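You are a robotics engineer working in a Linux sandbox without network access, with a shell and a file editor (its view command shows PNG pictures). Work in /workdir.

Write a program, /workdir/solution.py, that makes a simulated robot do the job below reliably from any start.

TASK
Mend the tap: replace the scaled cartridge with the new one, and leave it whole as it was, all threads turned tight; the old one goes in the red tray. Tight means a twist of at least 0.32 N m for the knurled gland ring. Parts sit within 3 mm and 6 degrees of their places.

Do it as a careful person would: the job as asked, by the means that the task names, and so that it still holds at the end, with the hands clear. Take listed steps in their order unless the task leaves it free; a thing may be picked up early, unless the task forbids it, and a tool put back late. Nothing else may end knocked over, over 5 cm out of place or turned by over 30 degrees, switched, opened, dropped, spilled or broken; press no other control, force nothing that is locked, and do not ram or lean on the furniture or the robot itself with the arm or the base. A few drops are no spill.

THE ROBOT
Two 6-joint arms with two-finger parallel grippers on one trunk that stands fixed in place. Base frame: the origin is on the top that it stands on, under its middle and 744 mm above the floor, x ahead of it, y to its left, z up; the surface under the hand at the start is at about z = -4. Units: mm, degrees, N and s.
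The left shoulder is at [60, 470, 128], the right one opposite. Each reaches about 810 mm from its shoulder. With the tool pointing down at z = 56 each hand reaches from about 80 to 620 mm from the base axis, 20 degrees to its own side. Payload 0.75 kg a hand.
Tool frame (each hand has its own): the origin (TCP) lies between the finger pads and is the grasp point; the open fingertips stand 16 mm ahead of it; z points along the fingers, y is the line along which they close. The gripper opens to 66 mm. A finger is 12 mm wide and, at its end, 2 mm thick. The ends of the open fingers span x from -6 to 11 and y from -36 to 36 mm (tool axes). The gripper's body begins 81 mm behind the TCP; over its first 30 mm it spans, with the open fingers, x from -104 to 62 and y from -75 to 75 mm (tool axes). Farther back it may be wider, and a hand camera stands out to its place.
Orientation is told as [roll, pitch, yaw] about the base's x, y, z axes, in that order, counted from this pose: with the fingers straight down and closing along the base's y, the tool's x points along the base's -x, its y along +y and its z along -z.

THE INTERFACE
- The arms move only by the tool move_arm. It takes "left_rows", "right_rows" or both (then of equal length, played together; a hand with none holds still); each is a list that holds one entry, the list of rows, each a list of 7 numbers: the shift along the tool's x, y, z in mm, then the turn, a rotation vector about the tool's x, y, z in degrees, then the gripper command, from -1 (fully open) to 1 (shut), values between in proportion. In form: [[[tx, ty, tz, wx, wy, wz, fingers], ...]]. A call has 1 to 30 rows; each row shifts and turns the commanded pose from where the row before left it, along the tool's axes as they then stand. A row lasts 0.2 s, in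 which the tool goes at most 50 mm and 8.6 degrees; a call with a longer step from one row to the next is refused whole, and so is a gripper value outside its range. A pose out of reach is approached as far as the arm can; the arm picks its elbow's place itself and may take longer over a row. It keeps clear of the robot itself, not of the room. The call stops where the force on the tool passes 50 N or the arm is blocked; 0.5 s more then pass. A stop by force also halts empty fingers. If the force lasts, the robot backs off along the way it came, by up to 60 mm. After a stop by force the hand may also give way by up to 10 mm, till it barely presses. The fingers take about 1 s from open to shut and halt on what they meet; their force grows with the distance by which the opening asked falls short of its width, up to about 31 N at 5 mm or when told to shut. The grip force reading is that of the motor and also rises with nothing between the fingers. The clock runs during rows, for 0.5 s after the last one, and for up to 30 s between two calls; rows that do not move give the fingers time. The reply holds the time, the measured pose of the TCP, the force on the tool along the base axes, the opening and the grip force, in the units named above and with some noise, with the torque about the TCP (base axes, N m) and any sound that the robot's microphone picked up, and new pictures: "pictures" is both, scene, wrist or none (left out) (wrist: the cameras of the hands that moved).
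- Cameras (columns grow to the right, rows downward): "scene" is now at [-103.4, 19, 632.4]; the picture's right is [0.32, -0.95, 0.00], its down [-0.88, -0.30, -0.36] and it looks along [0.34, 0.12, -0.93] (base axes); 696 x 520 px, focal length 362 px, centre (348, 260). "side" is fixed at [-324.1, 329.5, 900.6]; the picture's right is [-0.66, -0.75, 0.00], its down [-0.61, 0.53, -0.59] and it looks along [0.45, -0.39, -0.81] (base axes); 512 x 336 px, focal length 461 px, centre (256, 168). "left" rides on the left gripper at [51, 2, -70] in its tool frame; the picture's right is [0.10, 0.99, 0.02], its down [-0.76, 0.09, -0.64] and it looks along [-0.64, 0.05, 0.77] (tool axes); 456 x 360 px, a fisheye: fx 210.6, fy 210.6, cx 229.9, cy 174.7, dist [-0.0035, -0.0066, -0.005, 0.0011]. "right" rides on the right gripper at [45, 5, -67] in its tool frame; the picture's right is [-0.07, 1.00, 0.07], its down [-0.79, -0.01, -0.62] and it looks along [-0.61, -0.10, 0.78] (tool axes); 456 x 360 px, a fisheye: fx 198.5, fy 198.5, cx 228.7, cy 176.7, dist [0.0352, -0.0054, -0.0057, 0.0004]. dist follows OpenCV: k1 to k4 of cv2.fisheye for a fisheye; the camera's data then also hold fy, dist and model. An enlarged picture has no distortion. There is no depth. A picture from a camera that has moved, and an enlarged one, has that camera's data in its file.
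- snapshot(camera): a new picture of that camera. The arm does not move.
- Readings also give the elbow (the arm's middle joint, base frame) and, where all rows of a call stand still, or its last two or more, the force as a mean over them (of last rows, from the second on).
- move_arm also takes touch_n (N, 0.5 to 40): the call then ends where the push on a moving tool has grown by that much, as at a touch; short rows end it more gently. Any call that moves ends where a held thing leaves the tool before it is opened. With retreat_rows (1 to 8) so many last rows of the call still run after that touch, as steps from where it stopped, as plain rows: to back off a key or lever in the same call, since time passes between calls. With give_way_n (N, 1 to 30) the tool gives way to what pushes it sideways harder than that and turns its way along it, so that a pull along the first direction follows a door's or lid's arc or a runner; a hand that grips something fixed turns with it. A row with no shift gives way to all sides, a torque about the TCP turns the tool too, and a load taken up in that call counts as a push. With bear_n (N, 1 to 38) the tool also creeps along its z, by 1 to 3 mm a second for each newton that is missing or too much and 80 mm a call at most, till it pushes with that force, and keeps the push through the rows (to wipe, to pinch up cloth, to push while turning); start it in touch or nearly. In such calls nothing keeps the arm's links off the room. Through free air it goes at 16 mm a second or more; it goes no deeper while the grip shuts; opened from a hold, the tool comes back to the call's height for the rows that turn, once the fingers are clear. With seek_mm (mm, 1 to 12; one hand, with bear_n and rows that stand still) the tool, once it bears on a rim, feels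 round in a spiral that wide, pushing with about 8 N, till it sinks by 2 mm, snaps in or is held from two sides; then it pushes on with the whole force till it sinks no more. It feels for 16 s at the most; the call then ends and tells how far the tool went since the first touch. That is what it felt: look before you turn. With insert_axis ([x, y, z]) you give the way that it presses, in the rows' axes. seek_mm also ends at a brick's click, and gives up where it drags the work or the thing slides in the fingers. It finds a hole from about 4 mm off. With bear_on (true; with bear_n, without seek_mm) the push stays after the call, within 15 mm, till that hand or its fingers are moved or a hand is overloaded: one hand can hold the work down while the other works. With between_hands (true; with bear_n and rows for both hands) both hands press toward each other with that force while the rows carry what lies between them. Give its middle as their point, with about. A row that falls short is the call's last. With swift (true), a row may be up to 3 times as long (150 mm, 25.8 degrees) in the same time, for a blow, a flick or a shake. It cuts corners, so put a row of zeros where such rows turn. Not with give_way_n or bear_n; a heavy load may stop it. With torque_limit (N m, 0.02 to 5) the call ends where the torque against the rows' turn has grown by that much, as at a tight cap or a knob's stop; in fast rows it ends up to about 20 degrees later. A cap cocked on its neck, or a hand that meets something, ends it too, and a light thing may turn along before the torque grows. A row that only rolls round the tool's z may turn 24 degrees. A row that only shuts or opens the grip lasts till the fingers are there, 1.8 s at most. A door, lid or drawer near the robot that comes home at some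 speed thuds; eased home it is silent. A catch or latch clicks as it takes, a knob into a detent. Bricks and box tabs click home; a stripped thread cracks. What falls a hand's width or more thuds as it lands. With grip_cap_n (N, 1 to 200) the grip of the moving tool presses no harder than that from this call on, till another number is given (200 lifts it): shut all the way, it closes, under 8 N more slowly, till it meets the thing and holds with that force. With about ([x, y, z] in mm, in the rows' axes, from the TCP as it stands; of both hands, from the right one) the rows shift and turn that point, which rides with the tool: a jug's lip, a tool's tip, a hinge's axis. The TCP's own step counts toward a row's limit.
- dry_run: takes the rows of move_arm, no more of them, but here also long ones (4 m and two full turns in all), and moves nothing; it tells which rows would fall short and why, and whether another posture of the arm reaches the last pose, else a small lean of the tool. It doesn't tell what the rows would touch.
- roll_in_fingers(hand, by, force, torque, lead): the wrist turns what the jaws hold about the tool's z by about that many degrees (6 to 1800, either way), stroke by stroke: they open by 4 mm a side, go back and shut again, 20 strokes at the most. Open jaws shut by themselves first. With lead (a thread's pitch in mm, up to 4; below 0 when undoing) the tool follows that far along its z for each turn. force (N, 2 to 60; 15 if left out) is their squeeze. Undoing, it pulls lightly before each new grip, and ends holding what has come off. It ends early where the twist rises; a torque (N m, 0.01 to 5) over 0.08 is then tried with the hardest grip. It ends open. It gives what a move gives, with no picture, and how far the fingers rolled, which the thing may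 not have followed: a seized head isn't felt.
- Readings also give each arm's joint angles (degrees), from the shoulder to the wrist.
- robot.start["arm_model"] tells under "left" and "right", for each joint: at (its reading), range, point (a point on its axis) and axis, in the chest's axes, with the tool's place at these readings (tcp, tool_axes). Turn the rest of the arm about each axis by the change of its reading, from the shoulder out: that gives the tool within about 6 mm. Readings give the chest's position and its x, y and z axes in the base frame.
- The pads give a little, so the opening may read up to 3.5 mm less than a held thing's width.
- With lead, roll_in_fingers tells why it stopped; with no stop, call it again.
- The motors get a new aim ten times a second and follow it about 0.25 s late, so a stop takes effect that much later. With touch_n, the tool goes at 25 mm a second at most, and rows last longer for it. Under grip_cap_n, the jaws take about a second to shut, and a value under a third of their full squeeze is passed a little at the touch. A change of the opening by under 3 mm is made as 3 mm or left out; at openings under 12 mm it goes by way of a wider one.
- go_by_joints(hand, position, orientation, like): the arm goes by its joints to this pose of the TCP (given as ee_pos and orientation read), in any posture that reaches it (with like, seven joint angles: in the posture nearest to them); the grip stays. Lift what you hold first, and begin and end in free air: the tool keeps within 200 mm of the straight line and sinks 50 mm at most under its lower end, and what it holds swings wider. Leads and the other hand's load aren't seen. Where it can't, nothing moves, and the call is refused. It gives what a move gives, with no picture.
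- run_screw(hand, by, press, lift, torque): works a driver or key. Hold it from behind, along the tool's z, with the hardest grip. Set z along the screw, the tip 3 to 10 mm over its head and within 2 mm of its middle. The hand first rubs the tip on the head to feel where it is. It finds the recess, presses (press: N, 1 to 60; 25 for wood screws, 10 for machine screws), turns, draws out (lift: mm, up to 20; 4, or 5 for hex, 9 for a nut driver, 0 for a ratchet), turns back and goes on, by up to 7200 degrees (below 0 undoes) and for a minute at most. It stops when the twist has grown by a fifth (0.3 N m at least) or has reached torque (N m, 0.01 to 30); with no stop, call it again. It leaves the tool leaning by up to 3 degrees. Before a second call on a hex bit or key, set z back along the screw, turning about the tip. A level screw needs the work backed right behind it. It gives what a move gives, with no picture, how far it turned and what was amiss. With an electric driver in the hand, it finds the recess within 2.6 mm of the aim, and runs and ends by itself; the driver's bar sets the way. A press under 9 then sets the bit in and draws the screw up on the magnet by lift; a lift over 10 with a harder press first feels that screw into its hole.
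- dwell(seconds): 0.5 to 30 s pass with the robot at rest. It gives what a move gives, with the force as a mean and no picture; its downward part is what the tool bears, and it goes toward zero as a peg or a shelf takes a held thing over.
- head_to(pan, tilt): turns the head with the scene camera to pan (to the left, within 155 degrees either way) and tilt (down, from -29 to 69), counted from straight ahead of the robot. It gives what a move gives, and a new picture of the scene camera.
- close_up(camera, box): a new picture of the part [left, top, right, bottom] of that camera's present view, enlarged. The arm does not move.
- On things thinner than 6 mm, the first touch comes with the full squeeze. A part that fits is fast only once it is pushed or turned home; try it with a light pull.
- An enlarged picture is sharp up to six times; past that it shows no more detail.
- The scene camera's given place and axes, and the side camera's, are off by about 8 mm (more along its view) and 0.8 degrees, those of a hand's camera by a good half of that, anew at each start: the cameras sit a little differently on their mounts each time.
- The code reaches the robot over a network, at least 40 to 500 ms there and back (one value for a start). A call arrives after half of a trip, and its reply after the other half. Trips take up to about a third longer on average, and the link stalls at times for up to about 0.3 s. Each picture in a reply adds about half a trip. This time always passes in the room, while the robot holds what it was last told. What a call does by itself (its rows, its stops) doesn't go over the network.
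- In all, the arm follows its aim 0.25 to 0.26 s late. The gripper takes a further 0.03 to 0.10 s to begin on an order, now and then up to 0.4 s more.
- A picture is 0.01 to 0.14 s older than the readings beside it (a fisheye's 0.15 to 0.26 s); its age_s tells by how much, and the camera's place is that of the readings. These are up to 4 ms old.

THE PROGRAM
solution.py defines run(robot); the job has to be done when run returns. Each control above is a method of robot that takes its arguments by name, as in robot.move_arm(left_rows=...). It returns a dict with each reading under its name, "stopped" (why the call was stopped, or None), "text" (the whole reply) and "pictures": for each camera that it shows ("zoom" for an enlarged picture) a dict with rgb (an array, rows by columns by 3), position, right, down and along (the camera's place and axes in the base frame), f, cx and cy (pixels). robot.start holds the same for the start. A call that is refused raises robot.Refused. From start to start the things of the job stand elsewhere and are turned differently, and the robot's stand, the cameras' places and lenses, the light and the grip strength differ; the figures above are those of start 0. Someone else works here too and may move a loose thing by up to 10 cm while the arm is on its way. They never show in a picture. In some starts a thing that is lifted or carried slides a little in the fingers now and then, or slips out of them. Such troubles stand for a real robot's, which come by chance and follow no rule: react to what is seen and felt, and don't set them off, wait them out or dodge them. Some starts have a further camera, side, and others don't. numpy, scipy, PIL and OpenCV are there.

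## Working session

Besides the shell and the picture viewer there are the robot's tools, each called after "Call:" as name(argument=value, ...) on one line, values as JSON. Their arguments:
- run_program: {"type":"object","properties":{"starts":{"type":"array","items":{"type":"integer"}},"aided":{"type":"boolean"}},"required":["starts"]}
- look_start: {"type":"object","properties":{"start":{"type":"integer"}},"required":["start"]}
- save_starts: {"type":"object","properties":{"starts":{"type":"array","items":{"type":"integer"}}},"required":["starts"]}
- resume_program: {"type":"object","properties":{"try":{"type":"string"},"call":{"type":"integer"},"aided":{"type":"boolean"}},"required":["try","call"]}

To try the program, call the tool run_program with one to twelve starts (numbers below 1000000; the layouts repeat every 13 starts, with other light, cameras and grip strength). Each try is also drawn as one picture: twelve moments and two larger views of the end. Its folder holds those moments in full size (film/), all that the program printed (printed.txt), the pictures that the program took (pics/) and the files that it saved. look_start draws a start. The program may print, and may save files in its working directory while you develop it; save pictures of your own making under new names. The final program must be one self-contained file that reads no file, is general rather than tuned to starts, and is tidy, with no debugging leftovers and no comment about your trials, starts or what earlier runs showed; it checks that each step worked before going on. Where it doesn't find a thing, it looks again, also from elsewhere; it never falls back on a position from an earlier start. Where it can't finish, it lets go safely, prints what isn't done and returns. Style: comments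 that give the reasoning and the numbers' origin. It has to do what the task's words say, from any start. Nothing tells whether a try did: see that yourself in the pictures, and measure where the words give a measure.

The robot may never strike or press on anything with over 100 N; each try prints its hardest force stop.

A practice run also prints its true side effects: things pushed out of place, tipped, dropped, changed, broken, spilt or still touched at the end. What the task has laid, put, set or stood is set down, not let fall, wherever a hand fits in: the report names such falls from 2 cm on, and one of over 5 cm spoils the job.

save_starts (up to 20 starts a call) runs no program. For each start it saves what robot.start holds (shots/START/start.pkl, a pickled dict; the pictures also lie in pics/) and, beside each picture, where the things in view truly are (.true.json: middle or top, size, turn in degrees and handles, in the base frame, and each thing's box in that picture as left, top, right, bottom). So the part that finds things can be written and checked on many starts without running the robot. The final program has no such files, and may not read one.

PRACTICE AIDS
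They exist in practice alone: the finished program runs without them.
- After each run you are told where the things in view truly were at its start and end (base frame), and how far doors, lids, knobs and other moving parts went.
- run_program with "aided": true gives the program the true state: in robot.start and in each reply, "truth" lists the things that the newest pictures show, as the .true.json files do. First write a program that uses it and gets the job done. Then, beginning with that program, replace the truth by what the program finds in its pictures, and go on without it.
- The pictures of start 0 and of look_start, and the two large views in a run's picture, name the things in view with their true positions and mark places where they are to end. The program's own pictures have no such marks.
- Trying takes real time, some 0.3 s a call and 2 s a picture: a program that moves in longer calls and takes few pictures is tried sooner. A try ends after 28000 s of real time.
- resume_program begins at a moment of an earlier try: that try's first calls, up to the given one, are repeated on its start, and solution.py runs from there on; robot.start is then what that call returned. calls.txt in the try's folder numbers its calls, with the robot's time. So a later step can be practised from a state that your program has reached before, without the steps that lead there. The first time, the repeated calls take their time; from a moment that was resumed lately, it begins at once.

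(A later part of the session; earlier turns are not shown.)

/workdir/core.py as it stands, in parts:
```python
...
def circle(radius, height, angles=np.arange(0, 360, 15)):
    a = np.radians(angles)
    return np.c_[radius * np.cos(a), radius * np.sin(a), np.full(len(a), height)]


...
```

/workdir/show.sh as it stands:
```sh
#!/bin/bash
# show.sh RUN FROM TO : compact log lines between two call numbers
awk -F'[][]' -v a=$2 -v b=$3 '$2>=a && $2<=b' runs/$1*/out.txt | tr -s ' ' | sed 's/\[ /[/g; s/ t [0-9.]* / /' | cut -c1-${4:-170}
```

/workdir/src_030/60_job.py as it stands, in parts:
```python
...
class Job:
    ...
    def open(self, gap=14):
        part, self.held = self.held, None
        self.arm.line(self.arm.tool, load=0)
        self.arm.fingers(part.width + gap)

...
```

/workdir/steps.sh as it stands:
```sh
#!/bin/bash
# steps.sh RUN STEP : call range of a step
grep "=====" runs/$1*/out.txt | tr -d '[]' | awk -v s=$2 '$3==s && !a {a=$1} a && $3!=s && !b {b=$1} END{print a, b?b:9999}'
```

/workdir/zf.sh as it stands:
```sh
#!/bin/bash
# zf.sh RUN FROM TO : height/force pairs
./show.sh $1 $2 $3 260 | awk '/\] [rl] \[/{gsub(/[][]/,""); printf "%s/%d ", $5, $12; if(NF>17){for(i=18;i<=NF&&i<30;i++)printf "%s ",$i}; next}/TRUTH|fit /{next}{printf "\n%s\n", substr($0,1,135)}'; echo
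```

View /workdir/tmp/a.png

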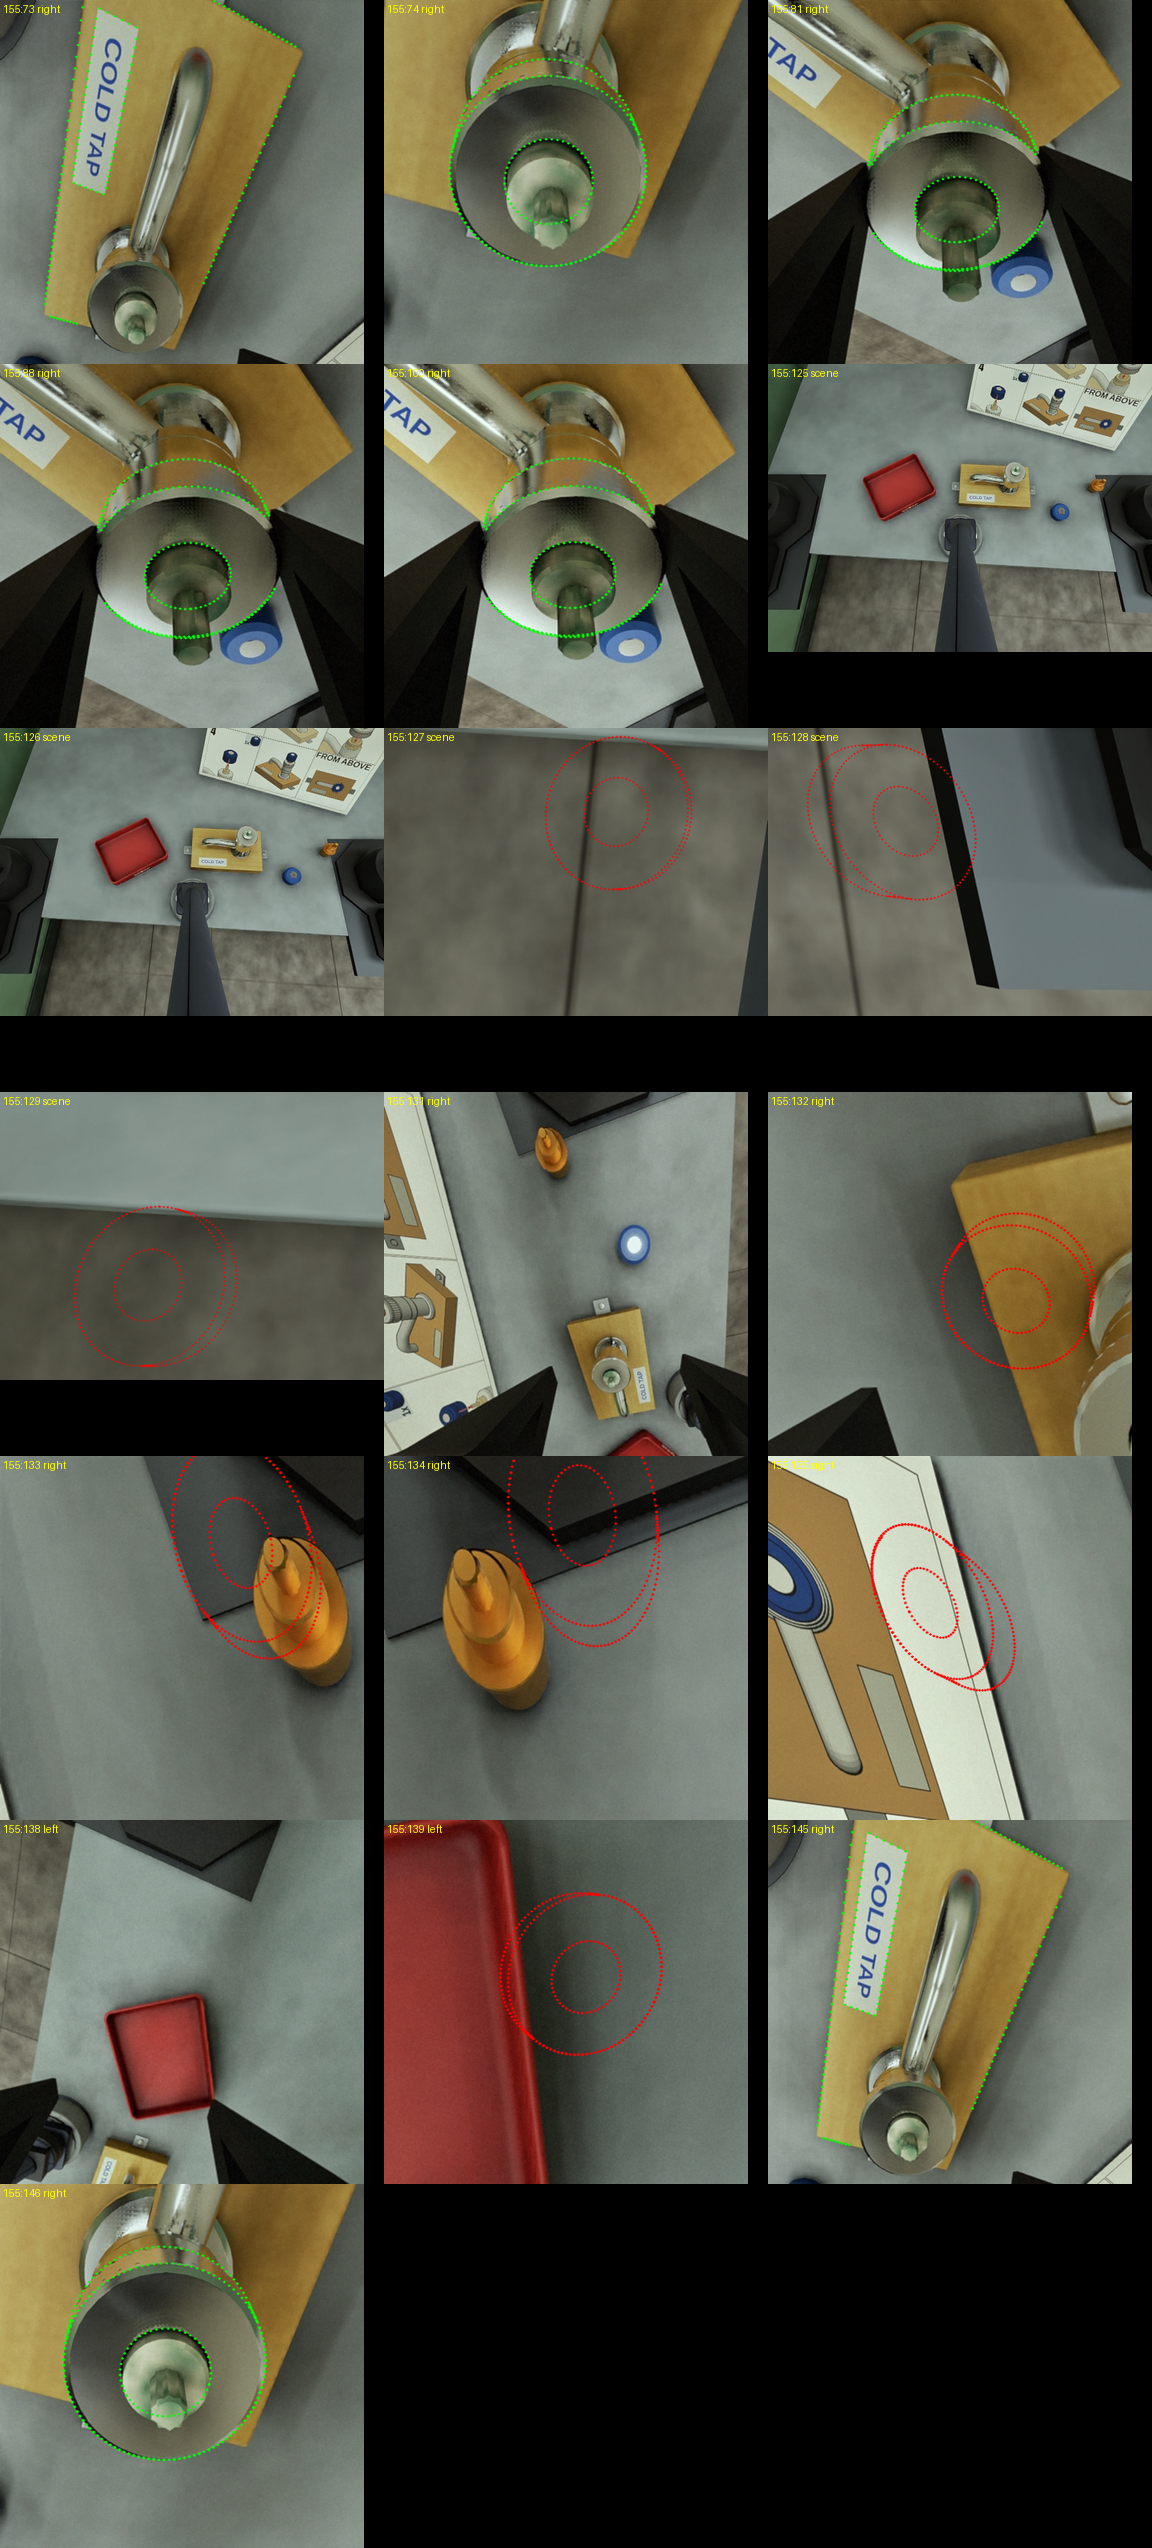

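```bash
cd /workdir && ./show.sh 048_start159 118 146 170; ./show.sh 048_start159 164 177 170; ./show.sh 048_start159 196 212 150
```

```text
[118] r [112.6 -37.6 113. ] [0.1 -0.1 -124.5] F [-0.8 -5.3 -1.4] Tz 0.0 w 60.3 0.0
[119] r [112.3 -37.4 113. ] [-0. -0. -63.6] F [0.8 1. 0.2] Tz 0.03 w 60.3 0.0
[120] r [112.8 -37.4 113. ] [-0.1 -0. -66.8] F [-0.5 4.3 -2.2] Tz 0.07 w 60.3 0.0
[121] r [112.8 -38. 113.2] [-0.2 -0.2 -67.2] F [-0.3 1.1 -0.3] Tz -0.07 w 44.7 32.7
[122] r [113. -37.8 113.3] [-0.1 -0.2 -45.3] F [0.2 -0.3 1.2] Tz -0.1 w 44.7 32.5
[123] r [112.5 -38.1 114.3] [0.1 -0.2 -123.7] F [-0.7 0.7 0.8] Tz 0.04 w 44.7 32.6
[124] r [112.4 -38.2 115.4] [0. -0.4 -123.5] F [-1.3 -6.8 -7.2] Tz 0.05 w 44.7 32.7
[125] r [112.7 -38.1 117.3] [0.2 -0.4 -124. ] F [-1.1 -6.7 -8. ] Tz 0.06 w 44.7 33.3
[126] r [112.4 -38.1 117.4] [0.1 -0.5 -123.5] F [0.4 4.7 -2.6] Tz -0.01 w 44.7 32.5
[127] r [112.6 -38.2 117.3] [0.2 -0.4 -123.9] F [0.9 5.7 -4. ] Tz 0.04 w 44.7 33.1
[128] r [113.1 -37.3 118.4] [0.1 -0.3 -123.6] F [-0.5 -0.8 -9.5] Tz -0.03 w 44.7 32.6
[129] r [113.2 -37.3 121.3] [0.1 0.2 -124. ] F [2.3 5.3 -6.5] Tz 0.04 w 44.7 32.7
[130] r [113. -37.9 121.5] [0.4 -0. -124. ] F [-0.8 -2. -7.6] Tz 0.03 w 44.7 32.8
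[131] r [112.5 -38. 121.4] [0.3 -0.1 -124. ] F [-0.4 -1.5 -8.1] Tz 0.02 w 44.7 32.7
[132] r [113.1 -37.1 122.6] [0.2 0.1 -124. ] F [0.8 3.5 -7. ] Tz 0.01 w 44.7 33.0
[133] r [113.2 -37.3 124.7] [0.2 0.2 -123.9] F [0.1 1.4 -7.8] Tz -0.04 w 44.7 32.4
[134] r [113.1 -36.7 127.3] [0.2 0.3 -123.9] F [0.1 -1.3 -9.9] Tz -0.01 w 44.7 32.8
[135] r [113.6 -37.4 127.3] [0.3 0.3 -123.9] F [0.1 3.4 -7.5] Tz 0.04 w 44.7 33.0
[136] r [114.1 -35.5 131.8] [0.3 0.5 -123.9] F [-0.5 -1.5 -8.6] Tz 0.03 w 44.7 32.5
[137] r [113.1 -38.3 129.2] [0.4 -0.1 -123.9] F [2. 16. -0.3] Tz 0.02 w 44.7 32.4
[138] r [112.9 -37.9 129.2] [0.4 -0. -123.9] F [1.8 5. -4.3] Tz 0.02 w 44.7 32.4
[139] r [112.9 -38. 130. ] [0.4 -0. -123.9] F [-0.6 -1.1 -9.3] Tz -0.01 w 44.7 33.3
[140] r [113.4 -36.6 134.1] [0.2 0.5 -124. ] F [-0.3 0.6 -8.6] Tz -0.03 w 44.7 32.7
[141] r [113.1 -37.8 134. ] [0.3 0.2 -124. ] F [-0.2 1.9 -4.4] Tz 0.03 w 44.7 32.2
[142] r [113.7 -37.9 134.7] [0.2 0.2 -124. ] F [-0.4 -5.8 -7.1] Tz 0.01 w 44.7 32.1
[143] r [113.5 -38.8 184.4] [0.6 -0.6 -123.9] F [-1.6 -11.5 -6.8] Tz -0.01 w 0.0 25.9 stopped in row 6 (right hand): the held thing left the tool; the commanded pose is n
[143] TROUBLE stopped in row 6 (right hand): the held thing left the tool; the commanded pose is now the measured one ['undo_ring', 'take_off', 'unscrew', 'lift_off']
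[143] TRUTH scaled:[119, -39, 101] y-97 t1 blue:[13, -138, 12] y-81 t0 knurled:[119, -40, 104] y69 t0 new:[49, -226, 31] y-108 t0
[144] r [113.9 -37.7 185.3] [0.3 -0.5 -124. ] F [-0.2 0.6 -4.9] Tz -0.02 w 0.0 25.9
[145] r [114. -37.7 185.4] [0.4 -0.5 -124. ] F [-0.2 2. -4. ] Tz 0.01 w 60.1 0.0
[145] ===== undo_ring
[146] r [189. -285.9 335.7] [0.9 -1.6 54.8] F [4.7 7.1 7.8] Tz -0.07 w 60.1 0.0
[164] r [111.3 -36.2 191.9] [0.7 0.5 -66.8] F [-2.1 -15.5 -5.5] Tz 0.03 w 65.9 0.1
[165] fit sight_tap share 1.0 moved [-0.29 -0.47 0.93] [0.19 -0.07 0. ]
[166] SEE in_tap ring share 0.8 moved [-0.29 -0.43 8.04] [-0.09 -0.05] centre [112.5 -38.2 107.8] tilt 0.1 ([119.0, -40.0, 104.0], 0)
[167] r [111.4 -35. 127. ] [0.5 0.2 -66.6] F [0.4 3.4 6.1] Tz -0.01 w 65.9 0.0
[168] r [111.4 -35.8 118. ] [0.5 0.4 -66.7] F [-1.5 -3. 1.9] Tz 0.03 w 65.9 0.0
[169] r [111.1 -37.6 117.4] [0.3 -0.2 -66.8] F [-1.1 -9.6 -2.5] Tz 0.06 w 65.9 0.0
[170] r [112.7 -37. 117.3] [0.3 -0. -66.8] F [-0.5 8.2 4. ] Tz -0.03 w 65.9 0.0
[171] r [112.2 -36.6 117.2] [0.3 0.2 -66.8] F [0.2 3.4 1.2] Tz 0.0 w 45.4 32.6
[172] r [110.5 -35.1 117.3] [0.2 0.9 -47.2] F [-3.3 5.5 -0.8] Tz -0.83 w 45.2 32.4
[173] r [84.1 -42.2 117.3] [-0.4 3.8 18.1] F [-2.9 1.5 6.9] Tz -0.02 w 2.7 0.0 stopped in row 5 (right hand): the held thing left the tool; the commanded pose is now the 
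[173] TROUBLE stopped in row 5 (right hand): the held thing left the tool; the commanded pose is now the measured one ['undo_ring', 'take_off', 'unscrew', 'roll_to']
[173] TRUTH scaled:[119, -39, 101] y-97 t1 blue:[13, -138, 12] y-81 t0 knurled:[119, -40, 104] y25 t0 new:[49, -226, 31] y-108 t0
[174] r [83.9 -41.7 117.3] [-0.2 3.8 18. ] F [-2.7 -5.6 0.8] Tz 0.02 w 0.0 25.4
[175] r [88.7 -41.7 117.7] [-0.4 3. 17.7] F [-0.5 -9.1 -2.8] Tz -0.02 w 60.3 0.0
[176] r [92.9 -38.8 182.4] [-0.9 2.4 17. ] F [-0.6 -0.3 -8.9] Tz 0.06 w 60.3 0.1
[176] ===== undo_ring
[177] r [271.4 -394.3 330.9] [1.4 -1.2 20.2] F [-2.9 0.7 -2.6] Tz 0.06 w 60.3 0.0
[196] r [107.5 -79.2 233. ] [0.4 -0.3 -32.5] F [-1.1 -14.2 -5.4] Tz -0.02 w 65.9 0.0
[197] r [114.8 -35.9 189.3] [0.6 -0.3 -66.8] F [-2.5 -15.5 -3.8] Tz 0.07 w 65.9 0.1
[198] fit sight_tap share 1.0 moved [0.1 -0.36 0.27] [0.2 -0.04 -0.09]
[199] SEE in_tap ring share 0.77 moved [-0.13 0.19 7.86] [-0.07 -0.03] centre [112.5 -37.7 107.7] tilt 0.1 ([119.0, -40.0, 104.0], 0)
[200] r [115.4 -34.6 126.2] [1.1 0.1 -67.3] F [0.7 3.1 7.3] Tz 0.02 w 65.9 0.1
[201] r [113.6 -34.7 118.4] [0.7 0.2 -67.4] F [0.7 3.4 5.4] Tz 0.01 w 65.9 0.0
[202] r [112.6 -35.7 117.5] [0.1 0.1 -66.9] F [0.3 8.2 1.9] Tz -0.01 w 65.9 0.1
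[203] r [113.6 -36.1 117.8] [0.4 -0. -66.8] F [1.2 9.4 3.6] Tz -0.02 w 65.9 0.1
[204] r [113.2 -36.9 116.7] [0.3 -0.1 -67.2] F [1.8 8.9 3.3] Tz 0.08 w 65.9 0.1
[205] r [112.3 -36.9 116.6] [0.2 -0.1 -67.2] F [0.3 9.1 3.7] Tz 0.0 w 45.4 32.9
[206] r [112.1 -37.1 116.7] [0.2 -0.1 -44.4] F [1.3 13.9 9.2] Tz -0.08 w 45.4 32.9
[207] r [112.8 -37.4 116.7] [-0. 0.1 -124.1] F [0.9 2.8 2.1] Tz -0.04 w 45.4 33.0
[208] r [112.8 -37.4 116.9] [0.2 0.2 -124. ] F [-1.1 -9.7 -5.7] Tz 0.0 w 45.4 33.4
[209] r [112.4 -37.4 118.3] [0.2 0.1 -124. ] F [-1.2 -6.5 -6.4] Tz 0.01 w 45.4 32.7
[210] r [112.8 -36.9 119. ] [0.2 0.1 -124. ] F [-2. -7.6 -6.9] Tz 0.01 w 45.4 33.1
[211] r [112.8 -37.7 120.1] [0.4 -0. -124. ] F [0.7 -4.5 -8. ] Tz 0.04 w 45.4 32.6
[212] r [112.8 -36.6 121.3] [0.1 0. -123.9] F [-0.8 -2.7 -7.1] Tz 0.0 w 45.4 32.4
```

```bash
cd /workdir && ./steps.sh 048_start144 undo_ring; ./show.sh 048_start144 76 125 150; ./show.sh 048_start144 180 215 150
```

```text
66 254
[76] r [110.2 -121.3 99.7] [0.2 0.2 -68.2] F [-0.9 3.6 6.6] Tz 0.05 w 65.9 0.0
[77] r [109.2 -121.4 99. ] [-0.2 0.3 -68.1] F [-1.7 -0.4 4.9] Tz -0.02 w 44.5 33.2
[78] r [109.2 -121.4 99. ] [-0.2 0.3 -48.7] F [-0.5 1.4 8.2] Tz -0.03 w 44.5 33.0
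[79] r [109.1 -121.3 99.6] [-0.4 0. -128.5] F [-1.4 -0.3 10.7] Tz -0.03 w 44.5 32.9
[80] SEE held ring share 0.67 moved [-0.41 0.09 -0.8 ] [0. -0.] centre [109.1 -121.3 90.6] tilt 0.4 ([107.0, -121.0, 90.0], 0)
[81] r [109.1 -121.3 99.6] [-0.4 0. -128.3] F [-1. 2.6 4.6] Tz 0.13 w 44.5 32.7
[82] r [109. -121.3 99.6] [-0.4 0. -128.3] F [0.4 0.6 0. ] Tz 0.01 w 59.4 0.1
[83] r [109.6 -121.5 99.6] [-0.2 0.3 -67.6] F [-1.6 -5.1 -1.9] Tz 0.05 w 59.4 0.0
[84] r [109.1 -121.4 99.6] [-0.3 0.4 -68.3] F [-0.6 -1.7 0.7] Tz 0.04 w 45.0 32.7
[85] r [109.1 -121.4 99.6] [-0.2 0.5 -49. ] F [-0.4 -1. 3.8] Tz -0.11 w 45.0 32.7
[86] r [109. -121.4 100. ] [-0.5 -0.1 -128.5] F [0.3 3. 7.5] Tz -0.1 w 45.0 32.3
[87] SEE held ring share 0.68 moved [-0.58 0.03 0.72] [0. -0.] centre [109.1 -121.3 91.7] tilt 0.5 ([107.0, -121.0, 92.0], 0)
[88] r [109. -121.4 100. ] [-0.4 -0.1 -128.2] F [-0.1 1.1 3.7] Tz 0.08 w 45.0 33.0
[89] r [108.9 -121.4 100. ] [-0.5 -0.1 -128.2] F [0. 0.4 0. ] Tz 0.0 w 60.0 0.0
[90] r [109.3 -121.5 100. ] [-0.4 0.5 -68. ] F [0. 0.9 0.8] Tz 0.06 w 60.0 0.0
[91] r [109.3 -121.5 100. ] [-0.4 0.5 -68.6] F [0.5 7.4 3.6] Tz -0.02 w 44.8 32.5
[92] r [109.3 -121.5 100. ] [-0.3 0.6 -49.2] F [-0.6 0. 3.6] Tz -0.1 w 44.8 32.1
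[93] r [109.3 -121.7 100.5] [-0.6 -0.1 -127.9] F [-0.6 4.7 3.8] Tz -0.03 w 44.6 32.1
[94] SEE held ring share 0.69 moved [-0.58 -0.05 0.93] [0. 0.] centre [109.3 -121.5 93.2] tilt 0.6 ([107.0, -121.0, 93.0], 0)
[95] r [109.3 -121.7 100.5] [-0.6 -0.1 -127.6] F [-0.2 2. 3.2] Tz 0.1 w 44.5 31.3
[96] r [109.2 -121.7 100.5] [-0.6 -0.2 -127.6] F [-0.1 1.1 -0.5] Tz 0.02 w 59.5 0.1
[97] r [110.2 -121.9 100.5] [-0.4 0.5 -68.2] F [0.4 0.9 2.1] Tz -0.01 w 59.5 0.1
[98] r [111.7 -123.1 101.8] [-0.2 -0.1 -68.5] F [-1.6 -11.4 -4.5] Tz -0.05 w 59.5 0.0
[99] r [110.8 -122.4 102.1] [-0.1 -0. -68.4] F [-0.4 -12. -3.2] Tz 0.0 w 59.5 0.0
[100] r [110.2 -122.4 101.9] [-0.1 -0. -68.3] F [-0.8 -8.2 -1.4] Tz 0.0 w 59.5 0.0
[101] r [109.4 -122.3 102.2] [-0. -0.1 -68.2] F [-1. -9.6 -0.3] Tz -0.01 w 44.6 33.1
[102] r [109.6 -122.1 102.3] [0. -0.2 -47.9] F [-0.5 -7.3 2.5] Tz -0.09 w 44.6 32.9
[103] r [108.7 -122.1 103.2] [0.1 -0.2 -128.1] F [-0.1 -3.5 6.4] Tz -0.11 w 44.6 32.6
[104] r [108.7 -122.1 103.2] [0.1 -0.2 -127.9] F [-0.5 -8.4 -15.3] Tz 0.08 w 44.6 33.1
[105] r [108.7 -122.1 103.2] [0.1 -0.2 -127.9] F [-0.4 -6.4 -16.5] Tz 0.09 w 44.6 32.3
[106] r [108.7 -122.1 103.3] [0.1 -0.3 -127.9] F [-1.6 -10. -19.7] Tz 0.13 w 44.6 32.4
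[107] r [108.7 -122.1 103.2] [0.2 -0.2 -127.9] F [1.5 1.1 2.1] Tz 0.04 w 44.6 32.5
[108] SEE held ring share 0.67 moved [-0.2 0.02 -0.05] [-0. 0.] centre [109.1 -121.5 94.2] tilt 0.2 ([107.0, -121.0, 94.0], 0)
[109] r [108.7 -122.1 103.2] [0.2 -0.2 -127.9] F [2.4 1.4 2.3] Tz 0.07 w 44.6 33.1
[110] r [108.7 -122.1 103.2] [0.2 -0.2 -127.9] F [0.4 1.4 2.2] Tz 0.05 w 59.7 0.2
[111] r [108.4 -121.9 103.3] [-0. -0.3 -67.3] F [0. -1.8 1.4] Tz -0.01 w 59.7 0.1
[112] r [109.2 -121.7 103.3] [0.1 -0.3 -67.3] F [0.1 0.5 1.5] Tz 0.04 w 45.0 33.1
[113] r [109.3 -121.6 103.3] [0. -0.2 -48.3] F [0.6 -0.6 2.6] Tz -0.05 w 45.0 32.7
[114] r [108.9 -121.8 104.3] [0.3 0. -127.6] F [1.3 -3.6 3.2] Tz -0.14 w 45.0 32.4
[115] r [108.8 -121.8 104.4] [0.4 0.1 -127.8] F [1.7 -6.4 -12.2] Tz -0.02 w 45.0 32.9
[116] r [108.8 -121.8 104.4] [0.4 0.1 -127.9] F [0.8 -6.2 -15.8] Tz -0.03 w 45.0 33.3
[117] r [108.8 -121.8 104.5] [0.4 0.1 -127.9] F [0. -10.6 -19.5] Tz 0.01 w 45.0 33.1
[118] r [108.8 -121.8 104.4] [0.4 0.1 -127.9] F [0.7 -1.8 0.7] Tz 0.04 w 45.0 33.4
[119] SEE held ring share 0.65 moved [-0.36 -0.01 0.23] [-0. -0.] centre [109.1 -121.5 95.5] tilt 0.4 ([107.0, -121.0, 95.0], 0)
[120] r [108.8 -121.8 104.4] [0.4 0.1 -127.9] F [-0.6 -3.9 0. ] Tz 0.06 w 45.0 33.0
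[121] r [108.7 -121.8 104.4] [0.4 0.1 -127.9] F [0.6 -0.4 -0.7] Tz -0.02 w 60.0 0.0
[122] r [107.4 -121. 104.4] [0.3 -0.2 -66.5] F [-1.8 -1.6 0.8] Tz 0.05 w 60.0 0.0
[123] r [107.5 -121.1 104.4] [0.3 -0.1 -68. ] F [-0.7 -0.2 0.3] Tz 0.06 w 60.0 0.1
[124] r [109. -121.4 104.3] [-0.2 0.2 -68.5] F [-1.7 -2.5 -1.4] Tz -0.02 w 60.0 0.0
[125] r [109.2 -121.4 104.3] [-0.3 0.2 -68.5] F [-0.8 0.2 -0.6] Tz -0.01 w 44.5 32.8
[180] r [108.8 -121.9 107.5] [0.3 -0.3 -127.8] F [-0.8 -5.7 -8.8] Tz 0.02 w 44.5 32.7
[181] r [108.8 -121.9 107.6] [0.4 -0.3 -128.2] F [1. 7. -4.3] Tz 0.03 w 44.5 32.1
[182] r [108.9 -121.9 107.7] [0.4 -0.3 -128.3] F [-1.1 -2.4 -9.8] Tz -0.06 w 44.5 32.2
[183] r [108.6 -121.6 106.7] [0.1 -0.1 -128.2] F [0.2 5.5 5.1] Tz 0.02 w 44.5 32.8
[184] SEE held ring share 0.7 moved [0.05 0.06 -0.12] [-0. 0.] centre [108.9 -121.4 97.1] tilt 0.2 ([106.0, -121.0, 97.0], 0)
[185] r [108.6 -121.8 106.7] [0.2 -0.2 -128.2] F [-0.9 -4.8 -3.2] Tz 0.02 w 44.5 32.9
[186] r [108.6 -121.8 106.7] [0.2 -0.2 -128.2] F [-0.8 -0.3 -0.3] Tz 0.01 w 59.4 0.0
[187] r [108.1 -122.1 106.6] [-0.1 -0.4 -66.7] F [-0.1 1.1 1. ] Tz 0.06 w 59.4 0.0
[188] r [109.1 -122.3 106.6] [-0.1 -0.4 -67.4] F [-1.7 -5.4 0.8] Tz 0.02 w 45.1 32.9
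[188] TROUBLE the gland ring does not come free ['undo_ring', 'take_off', 'unscrew']
[188] TRUTH scaled:[107, -121, 92] y-99 t0 blue:[27, -235, 4] y-52 t0 knurled:[106, -121, 96] y18 t0 new:[67, -342, 23] y-125 t0
[189] r [109.1 -122.3 106.6] [-0.1 -0.4 -67.4] F [-0.2 0.9 2. ] Tz 0.01 w 45.1 32.9
[190] r [109. -122.3 106.6] [-0.1 -0.4 -67.4] F [-0.3 1.8 0.8] Tz 0.05 w 60.2 0.0
[191] r [108.6 -122.4 174.6] [-0.3 -0.9 -67.7] F [1.3 -1.7 -10.2] Tz 0.0 w 60.2 0.0
[191] ===== undo_ring
[192] r [211.4 -301.3 333.5] [0. -0.7 47.9] F [3.8 6.3 7.3] Tz -0.04 w 60.2 0.0
[193] r [274. -391.7 333.7] [0.1 -0.8 20.1] F [3.5 2.5 -2.4] Tz -0.06 w 60.2 0.1
[195] r [274.1 -391.8 333.8] [-0.1 -0.8 20.1] F [-1.4 -1.7 -3.5] Tz 0.05 w 65.9 0.1
[197] r [104.6 -137.6 210.9] [0.1 0. -40.3] F [-0.1 2.1 7.3] Tz 0.05 w 65.9 0.0
[198] r [106.9 -121.1 179.7] [-0. -0.2 -67.3] F [-0.3 2.3 6.9] Tz 0.07 w 65.9 0.0
[199] fit sight_tap share 1.0 moved [-0.11 -0.25 0.02] [0.09 0.04 0.06]
[200] SEE in_tap ring share 0.73 moved [-0.35 0.14 7.26] [0. -0.08] centre [109. -121.5 97. ] tilt 0.1 ([106.0, -121.0, 96.0], 0)
[201] r [109.4 -122.1 111.7] [0.1 0.1 -68.3] F [0. 1.3 5.2] Tz 0.04 w 65.9 0.1
[202] r [109.6 -121.2 106.2] [-0. -0. -68.3] F [-0.1 3. 6.8] Tz 0.04 w 65.9 0.0
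[203] r [109. -121. 105.5] [-0. -0. -68.3] F [0.9 7. 13.2] Tz 0.05 w 45.0 33.0
[204] r [108.8 -121. 105.5] [-0.1 0. -48. ] F [0.8 7.4 12.6] Tz -0.09 w 45.0 33.0
[205] r [109.3 -121.4 105.4] [-0. -0.1 -127.8] F [0. 6.8 9. ] Tz -0.02 w 45.0 32.2
[206] r [109. -121.8 106. ] [-0. -0.4 -127.8] F [-1.6 -5.3 -8.6] Tz 0.01 w 45.0 32.8
[207] r [109. -121.8 106.2] [0.1 -0.3 -127.8] F [1.1 -2.2 -10.7] Tz -0.02 w 45.0 33.4
[208] r [108.4 -121.1 107.9] [-0.1 -0.4 -127.9] F [-0.7 -2.2 -9. ] Tz -0.02 w 45.0 32.5
[209] r [109.1 -121.3 107.9] [0.2 -0.4 -127.9] F [0.4 1.5 -8.3] Tz -0.01 w 45.0 33.0
[210] r [108.1 -121.1 107.8] [-0.1 -0.6 -127.9] F [-1.1 -1.5 -9.1] Tz -0.01 w 45.0 32.6
[211] r [109.5 -121.2 105.6] [-0.1 0. -127.9] F [2.5 12.7 9. ] Tz -0.02 w 45.0 32.7
[212] SEE held ring share 0.65 moved [-0.23 -0.02 -1.04] [-0. -0.] centre [109.2 -121.6 96. ] tilt 0.1 ([107.0, -121.0, 96.0], 0)
[213] r [109.5 -121.1 105.6] [-0.1 0. -127.9] F [-0.8 2.3 4.2] Tz 0.05 w 45.0 33.4
[214] r [109.5 -121.1 105.6] [-0.1 0. -127.9] F [-0.1 0.6 -0.6] Tz 0.08 w 59.8 0.0
[215] r [109.6 -121.1 105.6] [-0.2 0.2 -67.1] F [0. 3.4 1.1] Tz 0.04 w 59.8 0.0
```

```bash
cd /workdir && ./show.sh 048_start144 126 179 110 | cut -d' ' -f1-5,9-14; ./zf.sh 048_start144 216 236; grep -l "Tz -0\.[6-9]" runs/0[3-4]*/out.txt | tr '\n' ' '
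```

```text
[126] r [109.1 -121.4 104.3] F [-2.9 -3.3 -0.2] Tz -0.06
[127] r [109.2 -121.8 104.6] F [-2.2 -1.7 2.1] Tz -0.12
[128] r [109.5 -121.9 106. -127.9] F [-1.4 -6.1 -7.3] Tz
[129] r [109.5 -121.9 106.1] F [-0.5 -2.3 -7.7] Tz 0.04
[130] r [109.4 -121.9 106.5] F [0.4 -1.9 -9. ] Tz
[131] r [109.2 -121.6 106.6] F [0.9 -1. -10.7] Tz 0.01
[132] r [109.7 -121.2 105.6] F [-0.7 6.1 4.5] Tz 0.02
[133] SEE held ring share -0.13 0.09] [-0. -0.] centre [109.4
[134] r [109.9 -121.2 105.6] F [-1.4 -4. -1.7] Tz -0.02
[135] r [109.6 -121.1 105.6] F [-0.8 -1.1 -1.2] Tz 0.02
[136] r [109.3 -121.6 105.6] F [-1.6 -4.6 -1.8] Tz 0.07
[137] r [109.6 -121.6 105.6] F [-2.3 -5.4 0.6] Tz -0.02
[138] r [109.5 -121.6 105.7] F [-0.1 -0.3 0. ] Tz
[139] r [109.4 -121.4 105.8] F [0.4 -3.4 -0.1] Tz -0.05
[140] r [108.7 -122.2 106.4] F [-0.2 -7.2 -7.3] Tz 0.0
[141] r [108.8 -121. 108.7] F [-2. -7.2 -8.8] Tz -0.05
[142] r [109.4 -121.1 108.9] F [0.7 6.3 -3.8] Tz -0.01
[143] r [108.7 -121.7 108.4] F [-0.2 2.2 -7.4] Tz -0.01
[144] r [108.7 -121.7 108.4] F [0. -1. -8.5] Tz -0.01
[145] r [109.3 -121. 107.1] F [-0.1 2.8 4.3] Tz 0.01
[146] SEE held ring share 0.03 -0.61] [-0. -0.] centre [109.2
[147] r [109.2 -121. 107.1] F [-0.5 -2.7 -0.6] Tz 0.01
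[148] r [109. -121. 107.1] F [-0.6 -2.6 0.4] Tz 0.03
[149] r [108.7 -121.3 107.2] F [0. 0.3 0.7] Tz 0.07
[150] r [109.2 -121.3 107.2] F [-1.5 -5.1 0. ] Tz
[151] r [109.1 -121.2 107.2] F [-1.2 0.4 3.7] Tz 0.02
[152] r [109.7 -121.3 107.8] F [-0.6 3.1 2.6] Tz 0.06
[153] r [109.1 -121.9 107.6] F [-0.1 -4.8 -8.9] Tz -0.05
[154] r [108.8 -121.6 108.5] F [-1.5 -6.8 -8.1] Tz -0.05
[155] r [109.5 -121.1 110.4] F [-0.4 0.9 -6.7] Tz 0.03
[156] r [109.6 -121.5 110.4] F [0.6 -3.3 -8.8] Tz -0.03
[157] r [109.6 -121.5 110.4] F [0.9 0.1 -7.5] Tz -0.03
[158] r [109.7 -121.3 107.8] F [0.9 6.2 4.3] Tz -0.04
[159] SEE held ring share -0.07 -1.61] [-0. -0.] centre [109.6
[160] r [109.6 -121.3 107.7] F [0.8 1.6 1. ] Tz
[161] r [109.5 -121.3 107.7] F [0.5 1.3 1.2] Tz 0.04
[162] r [109.3 -121.3 107.7] F [-1.1 0.5 0.5] Tz 0.06
[163] r [110.3 -121. 105.9] F [2.2 10.3 3.4] Tz -0.02
[164] r [109.5 -121. 105.8] F [2.2 9.7 3.1] Tz 0.0
[165] r [109. -120.7 105.8] F [1.9 9.9 1.8] Tz 0.02
[166] r [109.7 -121.4 105.8] F [2.2 8.8 3.3] Tz -0.04
[167] r [109.3 -121.7 106.8] F [-2. -5.4 -9.5] Tz 0.06
[168] r [109.4 -121.5 107.4] F [0. 1.5 -6. ] Tz
[169] r [109.4 -122. 107.7] F [0.6 -2.2 -10.6] Tz -0.02
[170] r [108.9 -121.7 107.8] F [0.3 2.9 -7.5] Tz 0.06
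[171] r [109.9 -121.5 105.7] F [1.8 7.7 4.7] Tz 0.01
[172] SEE held ring share -0.17 -0.53] [-0. -0.] centre [109.4
[173] r [109.8 -121.5 105.7] F [0.1 0.9 1.3] Tz 0.02
[174] r [109.7 -121.5 105.7] F [-0.9 1.4 1.8] Tz 0.04
[175] r [109.4 -122. 105.7] F [-1.2 -3. -1.6] Tz 0.02
[176] r [109.6 -122. 105.7] F [-2.6 -4.5 0. ] Tz
[177] r [109.5 -121.4 105.7] F [-0.4 0.2 0.6] Tz -0.01
[178] r [109.4 -121.6 105.7] ] F [-0.2 -0.8 2.7] Tz
[179] r [109. -122.1 107. -127.7] F [-1.6 -5.3 -8.5] Tz
105.6/0 105.6/0 105.7/1 106.5/-8 106.9/-8 107.8/-7 108.8/-10 109.8/-4 110.1/-9 110.3/-6 111./-7 114./-10 115.1/-3 117./-8 120.2/-10 120.4/-3 120.5/-6 123.2/-6 125.3/-7 125.3/-2 125.2/-7 
runs/033_start130/out.txt runs/048_start155/out.txt runs/048_start159/out.txt 
```

```bash
cd /workdir && ./show.sh 048_start157 164 176 150; ./show.sh 048_start157 425 460 150; ./show.sh 048_start144 325 340 150
```

```text
[164] r [-17.7 -126. 174.6] [0.2 0.2 153.4] F [0. -0.2 -10.6] Tz -0.03 w 59.9 0.0
[164] TRUTH scaled:[107, -121, 92] y-99 t0 blue:[24, -230, 4] y-74 t0 knurled:[-20, -125, 0] y179 t0 new:[67, -342, 23] y-125 t0
[164] ===== bin_old
[165] r [277.5 -388.7 332.6] [-0.3 -0.5 20. ] F [4.3 3. -2. ] Tz -0.03 w 59.9 0.1
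[167] r [277.5 -388.8 332.6] [-0.4 -0.5 20. ] F [0. -1.2 -2.8] Tz 0.02 w 65.8 0.1
[169] r [109.5 -120.2 177.3] [-0. -0.2 82. ] F [0.6 2.2 7.7] Tz 0.03 w 65.8 0.1
[170] fit sight_tap share 1.0 moved [0.02 0.59 -0.1 ] [-0.28 0.09 -0.1 ]
[171] SEE in_tap scaled share 0.55 moved [0.17 -0.06 0.56] [0.04 0.02] centre [108.8 -122.5 92.6] tilt 0.0 ([107.0, -121.0, 92.0], 0)
[172] r [110.7 -120.3 117.9] [-0.1 -0. 82. ] F [0.5 3.7 7.3] Tz 0.07 w 65.8 0.0
[173] r [109.9 -119.4 110.4] [-0.1 0. 82. ] F [2.2 2.5 6.6] Tz 0.06 w 65.8 0.1
[174] r [108.9 -119.5 108.6] [0. 0.1 82. ] F [1.2 5.1 8.2] Tz -0.03 w 29.1 32.9
[174] TROUBLE the fingers missed the old cartridge ['bin_old', 'draw_old', 'grasp_in_tap', 'close_on']
[174] TRUTH scaled:[107, -121, 92] y-99 t0 blue:[24, -230, 4] y-74 t0 knurled:[-20, -125, 0] y179 t0 new:[67, -342, 23] y-125 t0
[175] r [108.9 -119.5 108.6] [0.1 0.1 82. ] F [-1.2 -0.5 2.7] Tz -0.02 w 29.1 32.6
[176] r [109.1 -119.6 108.6] [0.1 0.1 82. ] F [-1.5 -1.3 -0.7] Tz 0.0 w 43.1 0.1
[425] r [108.2 -120.5 116.4] [-0.6 -0.6 82.6] F [-1.3 9.8 33.4] Tz 0.12 w 21.8 0.2
[426] r [108.1 -120.5 116.4] [-0.7 -0.6 82.6] F [-4.6 -9.2 26.7] Tz 0.1 w 21.8 0.2
[427] r [108. -120.5 116.1] [-0.8 -0.6 82.6] F [-1.3 6. 35.8] Tz 0.07 w 21.8 0.2
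[428] r [108. -120.6 114.7] [-0.8 -0.4 82.6] F [-1.1 5.3 36.5] Tz 0.08 w 21.8 0.2
[429] r [108.1 -120.4 113.2] [-0.8 -0.5 82.7] F [-1.5 10.4 39.1] Tz 0.04 w 21.8 0.1
[430] r [108.3 -120.7 110.9] [-0.8 -0.5 82.8] F [-2.3 6. 35.3] Tz 0.08 w 21.8 0.1
[431] r [108.3 -120.7 110.7] [-0.8 -0.5 82.8] F [-2.8 6.1 34.5] Tz 0.09 w 21.8 0.3
[432] r [107.9 -120.1 111.6] [-0.7 -0.5 82.6] F [2. -7.6 -8.2] Tz 0.01 w 22.1 0.8
[433] r [107.8 -120.1 111.6] [-0.7 -0.5 82.6] F [0.7 -0.2 -0.7] Tz 0.02 w 40.9 0.1
[434] r [105. -117.3 182.6] [-0.5 -1. 82.7] F [-1.2 -0.7 -9.7] Tz 0.01 w 40.9 0.0
[434] TRUTH scaled:[141, 186, 27] y42 t0 blue:[24, -230, 4] y-74 t0 knurled:[-20, -125, 0] y179 t0 new:[107, -122, 93] y-130 t2
[434] ===== screw_ring
[435] r [275.6 -392.7 336.1] [1.1 -1.1 20.1] F [6.8 3.5 4.9] Tz -0.09 w 40.9 0.0
[437] SEE loose ring share 0.73 moved [0.82 -1.22 0.94] [-0.07 0.3 ] centre [-17.1 -127.2 2. ] tilt 0.3 ([-20.0, -125.0, 0.0], 0)
[443] r [275.6 -392.7 336.1] [1. -1.1 20.1] F [-0.9 -1.6 -2.6] Tz 0.03 w 65.8 0.0
[449] r [-20.6 -127.9 183.4] [0. -1. 73.] F [-0.8 1.9 6.7] Tz 0.02 w 65.8 0.1
[450] r [-20.8 -127.5 94.2] [-0. -0.8 72.6] F [0.4 -1.7 4.2] Tz 0.02 w 65.8 0.1
[451] SEE loose ring share 0.81 moved [0.37 -0.62 0.47] [0.07 0.59] centre [-16.4 -127. 1.5] tilt 0.6 ([-20.0, -125.0, 0.0], 0)
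[452] r [-18.8 -125.6 45.6] [-0. -0.6 72.6] F [-1.4 2.6 6.9] Tz 0.02 w 65.8 0.0
[453] SEE loose ring share 0.83 moved [-0.16 0.66 0.15] [0.2 0.54] centre [-17.1 -126.9 1.2] tilt 0.6 ([-20.0, -125.0, 0.0], 0)
[454] r [-16.3 -124.7 19.5] [0. -0.6 71.9] F [1.6 -2.9 6.1] Tz -0.19 w 65.8 0.1
[455] r [-15.8 -125.6 13.6] [-0. -0.5 71.7] F [2.6 0.8 9. ] Tz -0.28 w 65.8 0.0
[456] r [-15.8 -125.6 13.6] [-0. -0.5 71.7] F [1.4 1. 9.1] Tz -0.24 w 65.8 0.1 right hand out of reach, approached as far as the arm can: row 1 (row 1
[457] r [-15.8 -125.6 13.5] [-0. -0.5 71.6] F [-0.1 -0.5 4.4] Tz -0.07 w 65.8 0.0
[457] TROUBLE the right arm fell short ['screw_ring', 'bring', 'fetch', 'pick_up']
[457] TRUTH scaled:[141, 186, 27] y42 t0 blue:[24, -230, 4] y-74 t0 knurled:[-20, -125, 0] y179 t0 new:[107, -122, 93] y-130 t2
[458] r [-18.2 -126.5 168. ] [-0.5 0.8 72.1] F [0.3 0.1 -8.9] Tz 0.0 w 65.8 0.0
[458] ===== screw_ring
[459] r [278. -389.7 332.1] [0.1 -0.1 20.8] F [4.7 4. 3.2] Tz 0.01 w 65.8 0.0
[325] r [158.8 -27.8 67.3] [-0.2 2.5 167.1] F [-3.2 -10.8 -2.1] Tz 0.03 w 17.8 33.0
[326] r [159.1 -27.4 67.3] [-0.4 2.6 167.1] F [1.5 5.9 2.2] Tz -0.02 w 32.6 0.1
[327] r [159.4 -28.4 171.1] [0.5 2.7 166.7] F [0.8 -2.3 -8.7] Tz -0.02 w 32.6 0.1
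[328] r [269.6 -392.6 333.4] [0.1 -0.6 20. ] F [10.3 4.5 11.3] Tz 0.01 w 32.6 0.1
[329] l [275.9 389.8 328.5] [0. -0.1 -20.1] F [4.6 -3.2 5.2] Tz 0.05 w 41.0 0.1
[331] l [157.8 -30.1 174.9] [-0.5 0.2 -148.7] F [-3.9 22.6 -7.4] Tz 0.06 w 41.0 0.1
[332] l [158.4 -31.7 113.3] [0. -0. -148.9] F [1.2 -8.7 6. ] Tz 0.03 w 41.0 0.1
[333] SEE loose scaled share 0.79 moved [-1.98 -0.16 0.41] [0.31 -0.5 ] centre [161.7 -27.2 49.6] tilt 0.6 ([161.0, -27.0, 50.0], 0)
[334] l [159.6 -28.8 97.5] [-0.1 0. -148.6] F [2.8 -15. 4. ] Tz 0.0 w 41.0 0.2
[335] SEE loose scaled share 0.77 moved [0.15 0.08 0.32] [0.33 -0.61] centre [161.8 -26.9 49.5] tilt 0.7 ([161.0, -27.0, 50.0], 0)
[336] l [160. -28.4 74.6] [0. -0.1 -148.7] F [0.8 -4.2 5.3] Tz 0.0 w 41.0 0.1
[337] l [160.1 -28.6 67. ] [0.1 -0.1 -148.7] F [0.3 -4.3 5.4] Tz 0.01 w 41.0 0.1
[338] SEE loose scaled share 0.86 moved [0.14 0.04 -0.17] [0.36 -0.59] centre [161.9 -26.6 49.1] tilt 0.7 ([161.0, -27.0, 50.0], 0)
[339] l [160. -28.1 65.4] [0.1 -0.1 -148.7] F [-0.1 -5.7 6.5] Tz -0.02 w 29.0 33.1
[339] TROUBLE the fingers missed the old cartridge ['bin_old', 'fetch', 'pick_up', 'close_on']
[339] TRUTH scaled:[161, -28, 50] y-3 t0 blue:[27, -235, 4] y-52 t0 knurled:[-22, -151, 0] y129 t0 new:[67, -342, 23] y-125 t0
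[340] l [160. -28.1 65.4] [0. -0.1 -148.7] F [-1.7 4.6 -0.3] Tz 0.01 w 29.0 32.6
```

```bash
cd /workdir && rm -f tmp/a.png && cat > q.py <<'E'
import json,numpy as np,cv2
out=[]
for cam,box in (('side',(130,60,400,336)),('scene',(220,240,490,520))):
    im=cv2.imread(f'shots/0/pics/000_{cam}.png'); j=json.load(open(f'shots/0/pics/000_{cam}.json'))
    R=np.array([j['right'],j['down'],j['along']]); p=np.array(j['position'])
    s=2.2
    im=cv2.resize(im,None,fx=s,fy=s,interpolation=cv2.INTER_CUBIC)
    for z in (0,100,200,300,400):
        for a in range(0,360,15):
            q=R@(np.array([30*np.cos(np.radians(a)),30*np.sin(np.radians(a)),z])-p)
            cv2.circle(im,(int((j['cx']+j['f']*q[0]/q[2])*s),int((j['cy']+j['f']*q[1]/q[2])*s)),1,(0,255,0),-1)
    b=[int(v*s) for v in box]; out.append(cv2.resize(im[b[1]:b[3],b[0]:b[2]],(594,610)))
cv2.imwrite('tmp/a.png',np.hstack(out))
E
ls shots/0/pics; python3 q.py; grep -h "out of reach" runs/04*/out.txt | cut -c1-330 | head; python3 - <<'E'
import pickle
L=pickle.load(open('/workdir/runs/048_start157/log.pkl','rb'))
print(L[456]['r']['text'][:700])
E
```

```text
000_left.json
000_left.png
000_left.true.json
000_right.json
000_right.png
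000_right.true.json
000_scene.json
000_scene.png
000_scene.true.json
000_side.json
000_side.png
000_side.true.json
[456]     r t 628.0 [ -15.8 -125.6   13.6] [-0.  -0.5 71.7] F [1.4 1.  9.1] Tz -0.24 w 65.8 0.1 right hand out of reach, approached as far as the arm can: row 1 (row 1: the arm would meet the robot's body; short by 3.0 mm and 0.0 degrees)
clock: 628.0
left_ee_pos: [270.6, 388.0, 336.6]
left_orientation: [-1.0, -0.9, -16.8]
left_force: [-1.1, 2.2, -4.2]
left_ft_torque: [-0.21, -0.31, -0.06]
left_gripper_width: 32.8
left_grasp_force: 0.0
left_joint angles: [20.5, -22.0, 0.0, 91.0, 1.0, 110.1, 3.9]
left_elbow: [5.9, 489.9, 428.1]
right_ee_pos: [-14.8, -128.7, 14.1]
right_orientation: [0.5, 0.9, 70.1]
right_force: [1.4, 1.0, 9.1]
right_ft_torque: [0.16, 0.16, -0.24]
right_gripper_width: 65.8
right_grasp_force: 0.1
right_joint angles: [101.9, 12.4, 0.0, 118.0, 1.2, 50.2, 31.0]
right_elbow: [35.0, -349.9, 408.0]
right hand out of reach, approached as far as the arm can: row 1 (row 1: the arm would meet the robot's body; short by 3.
```

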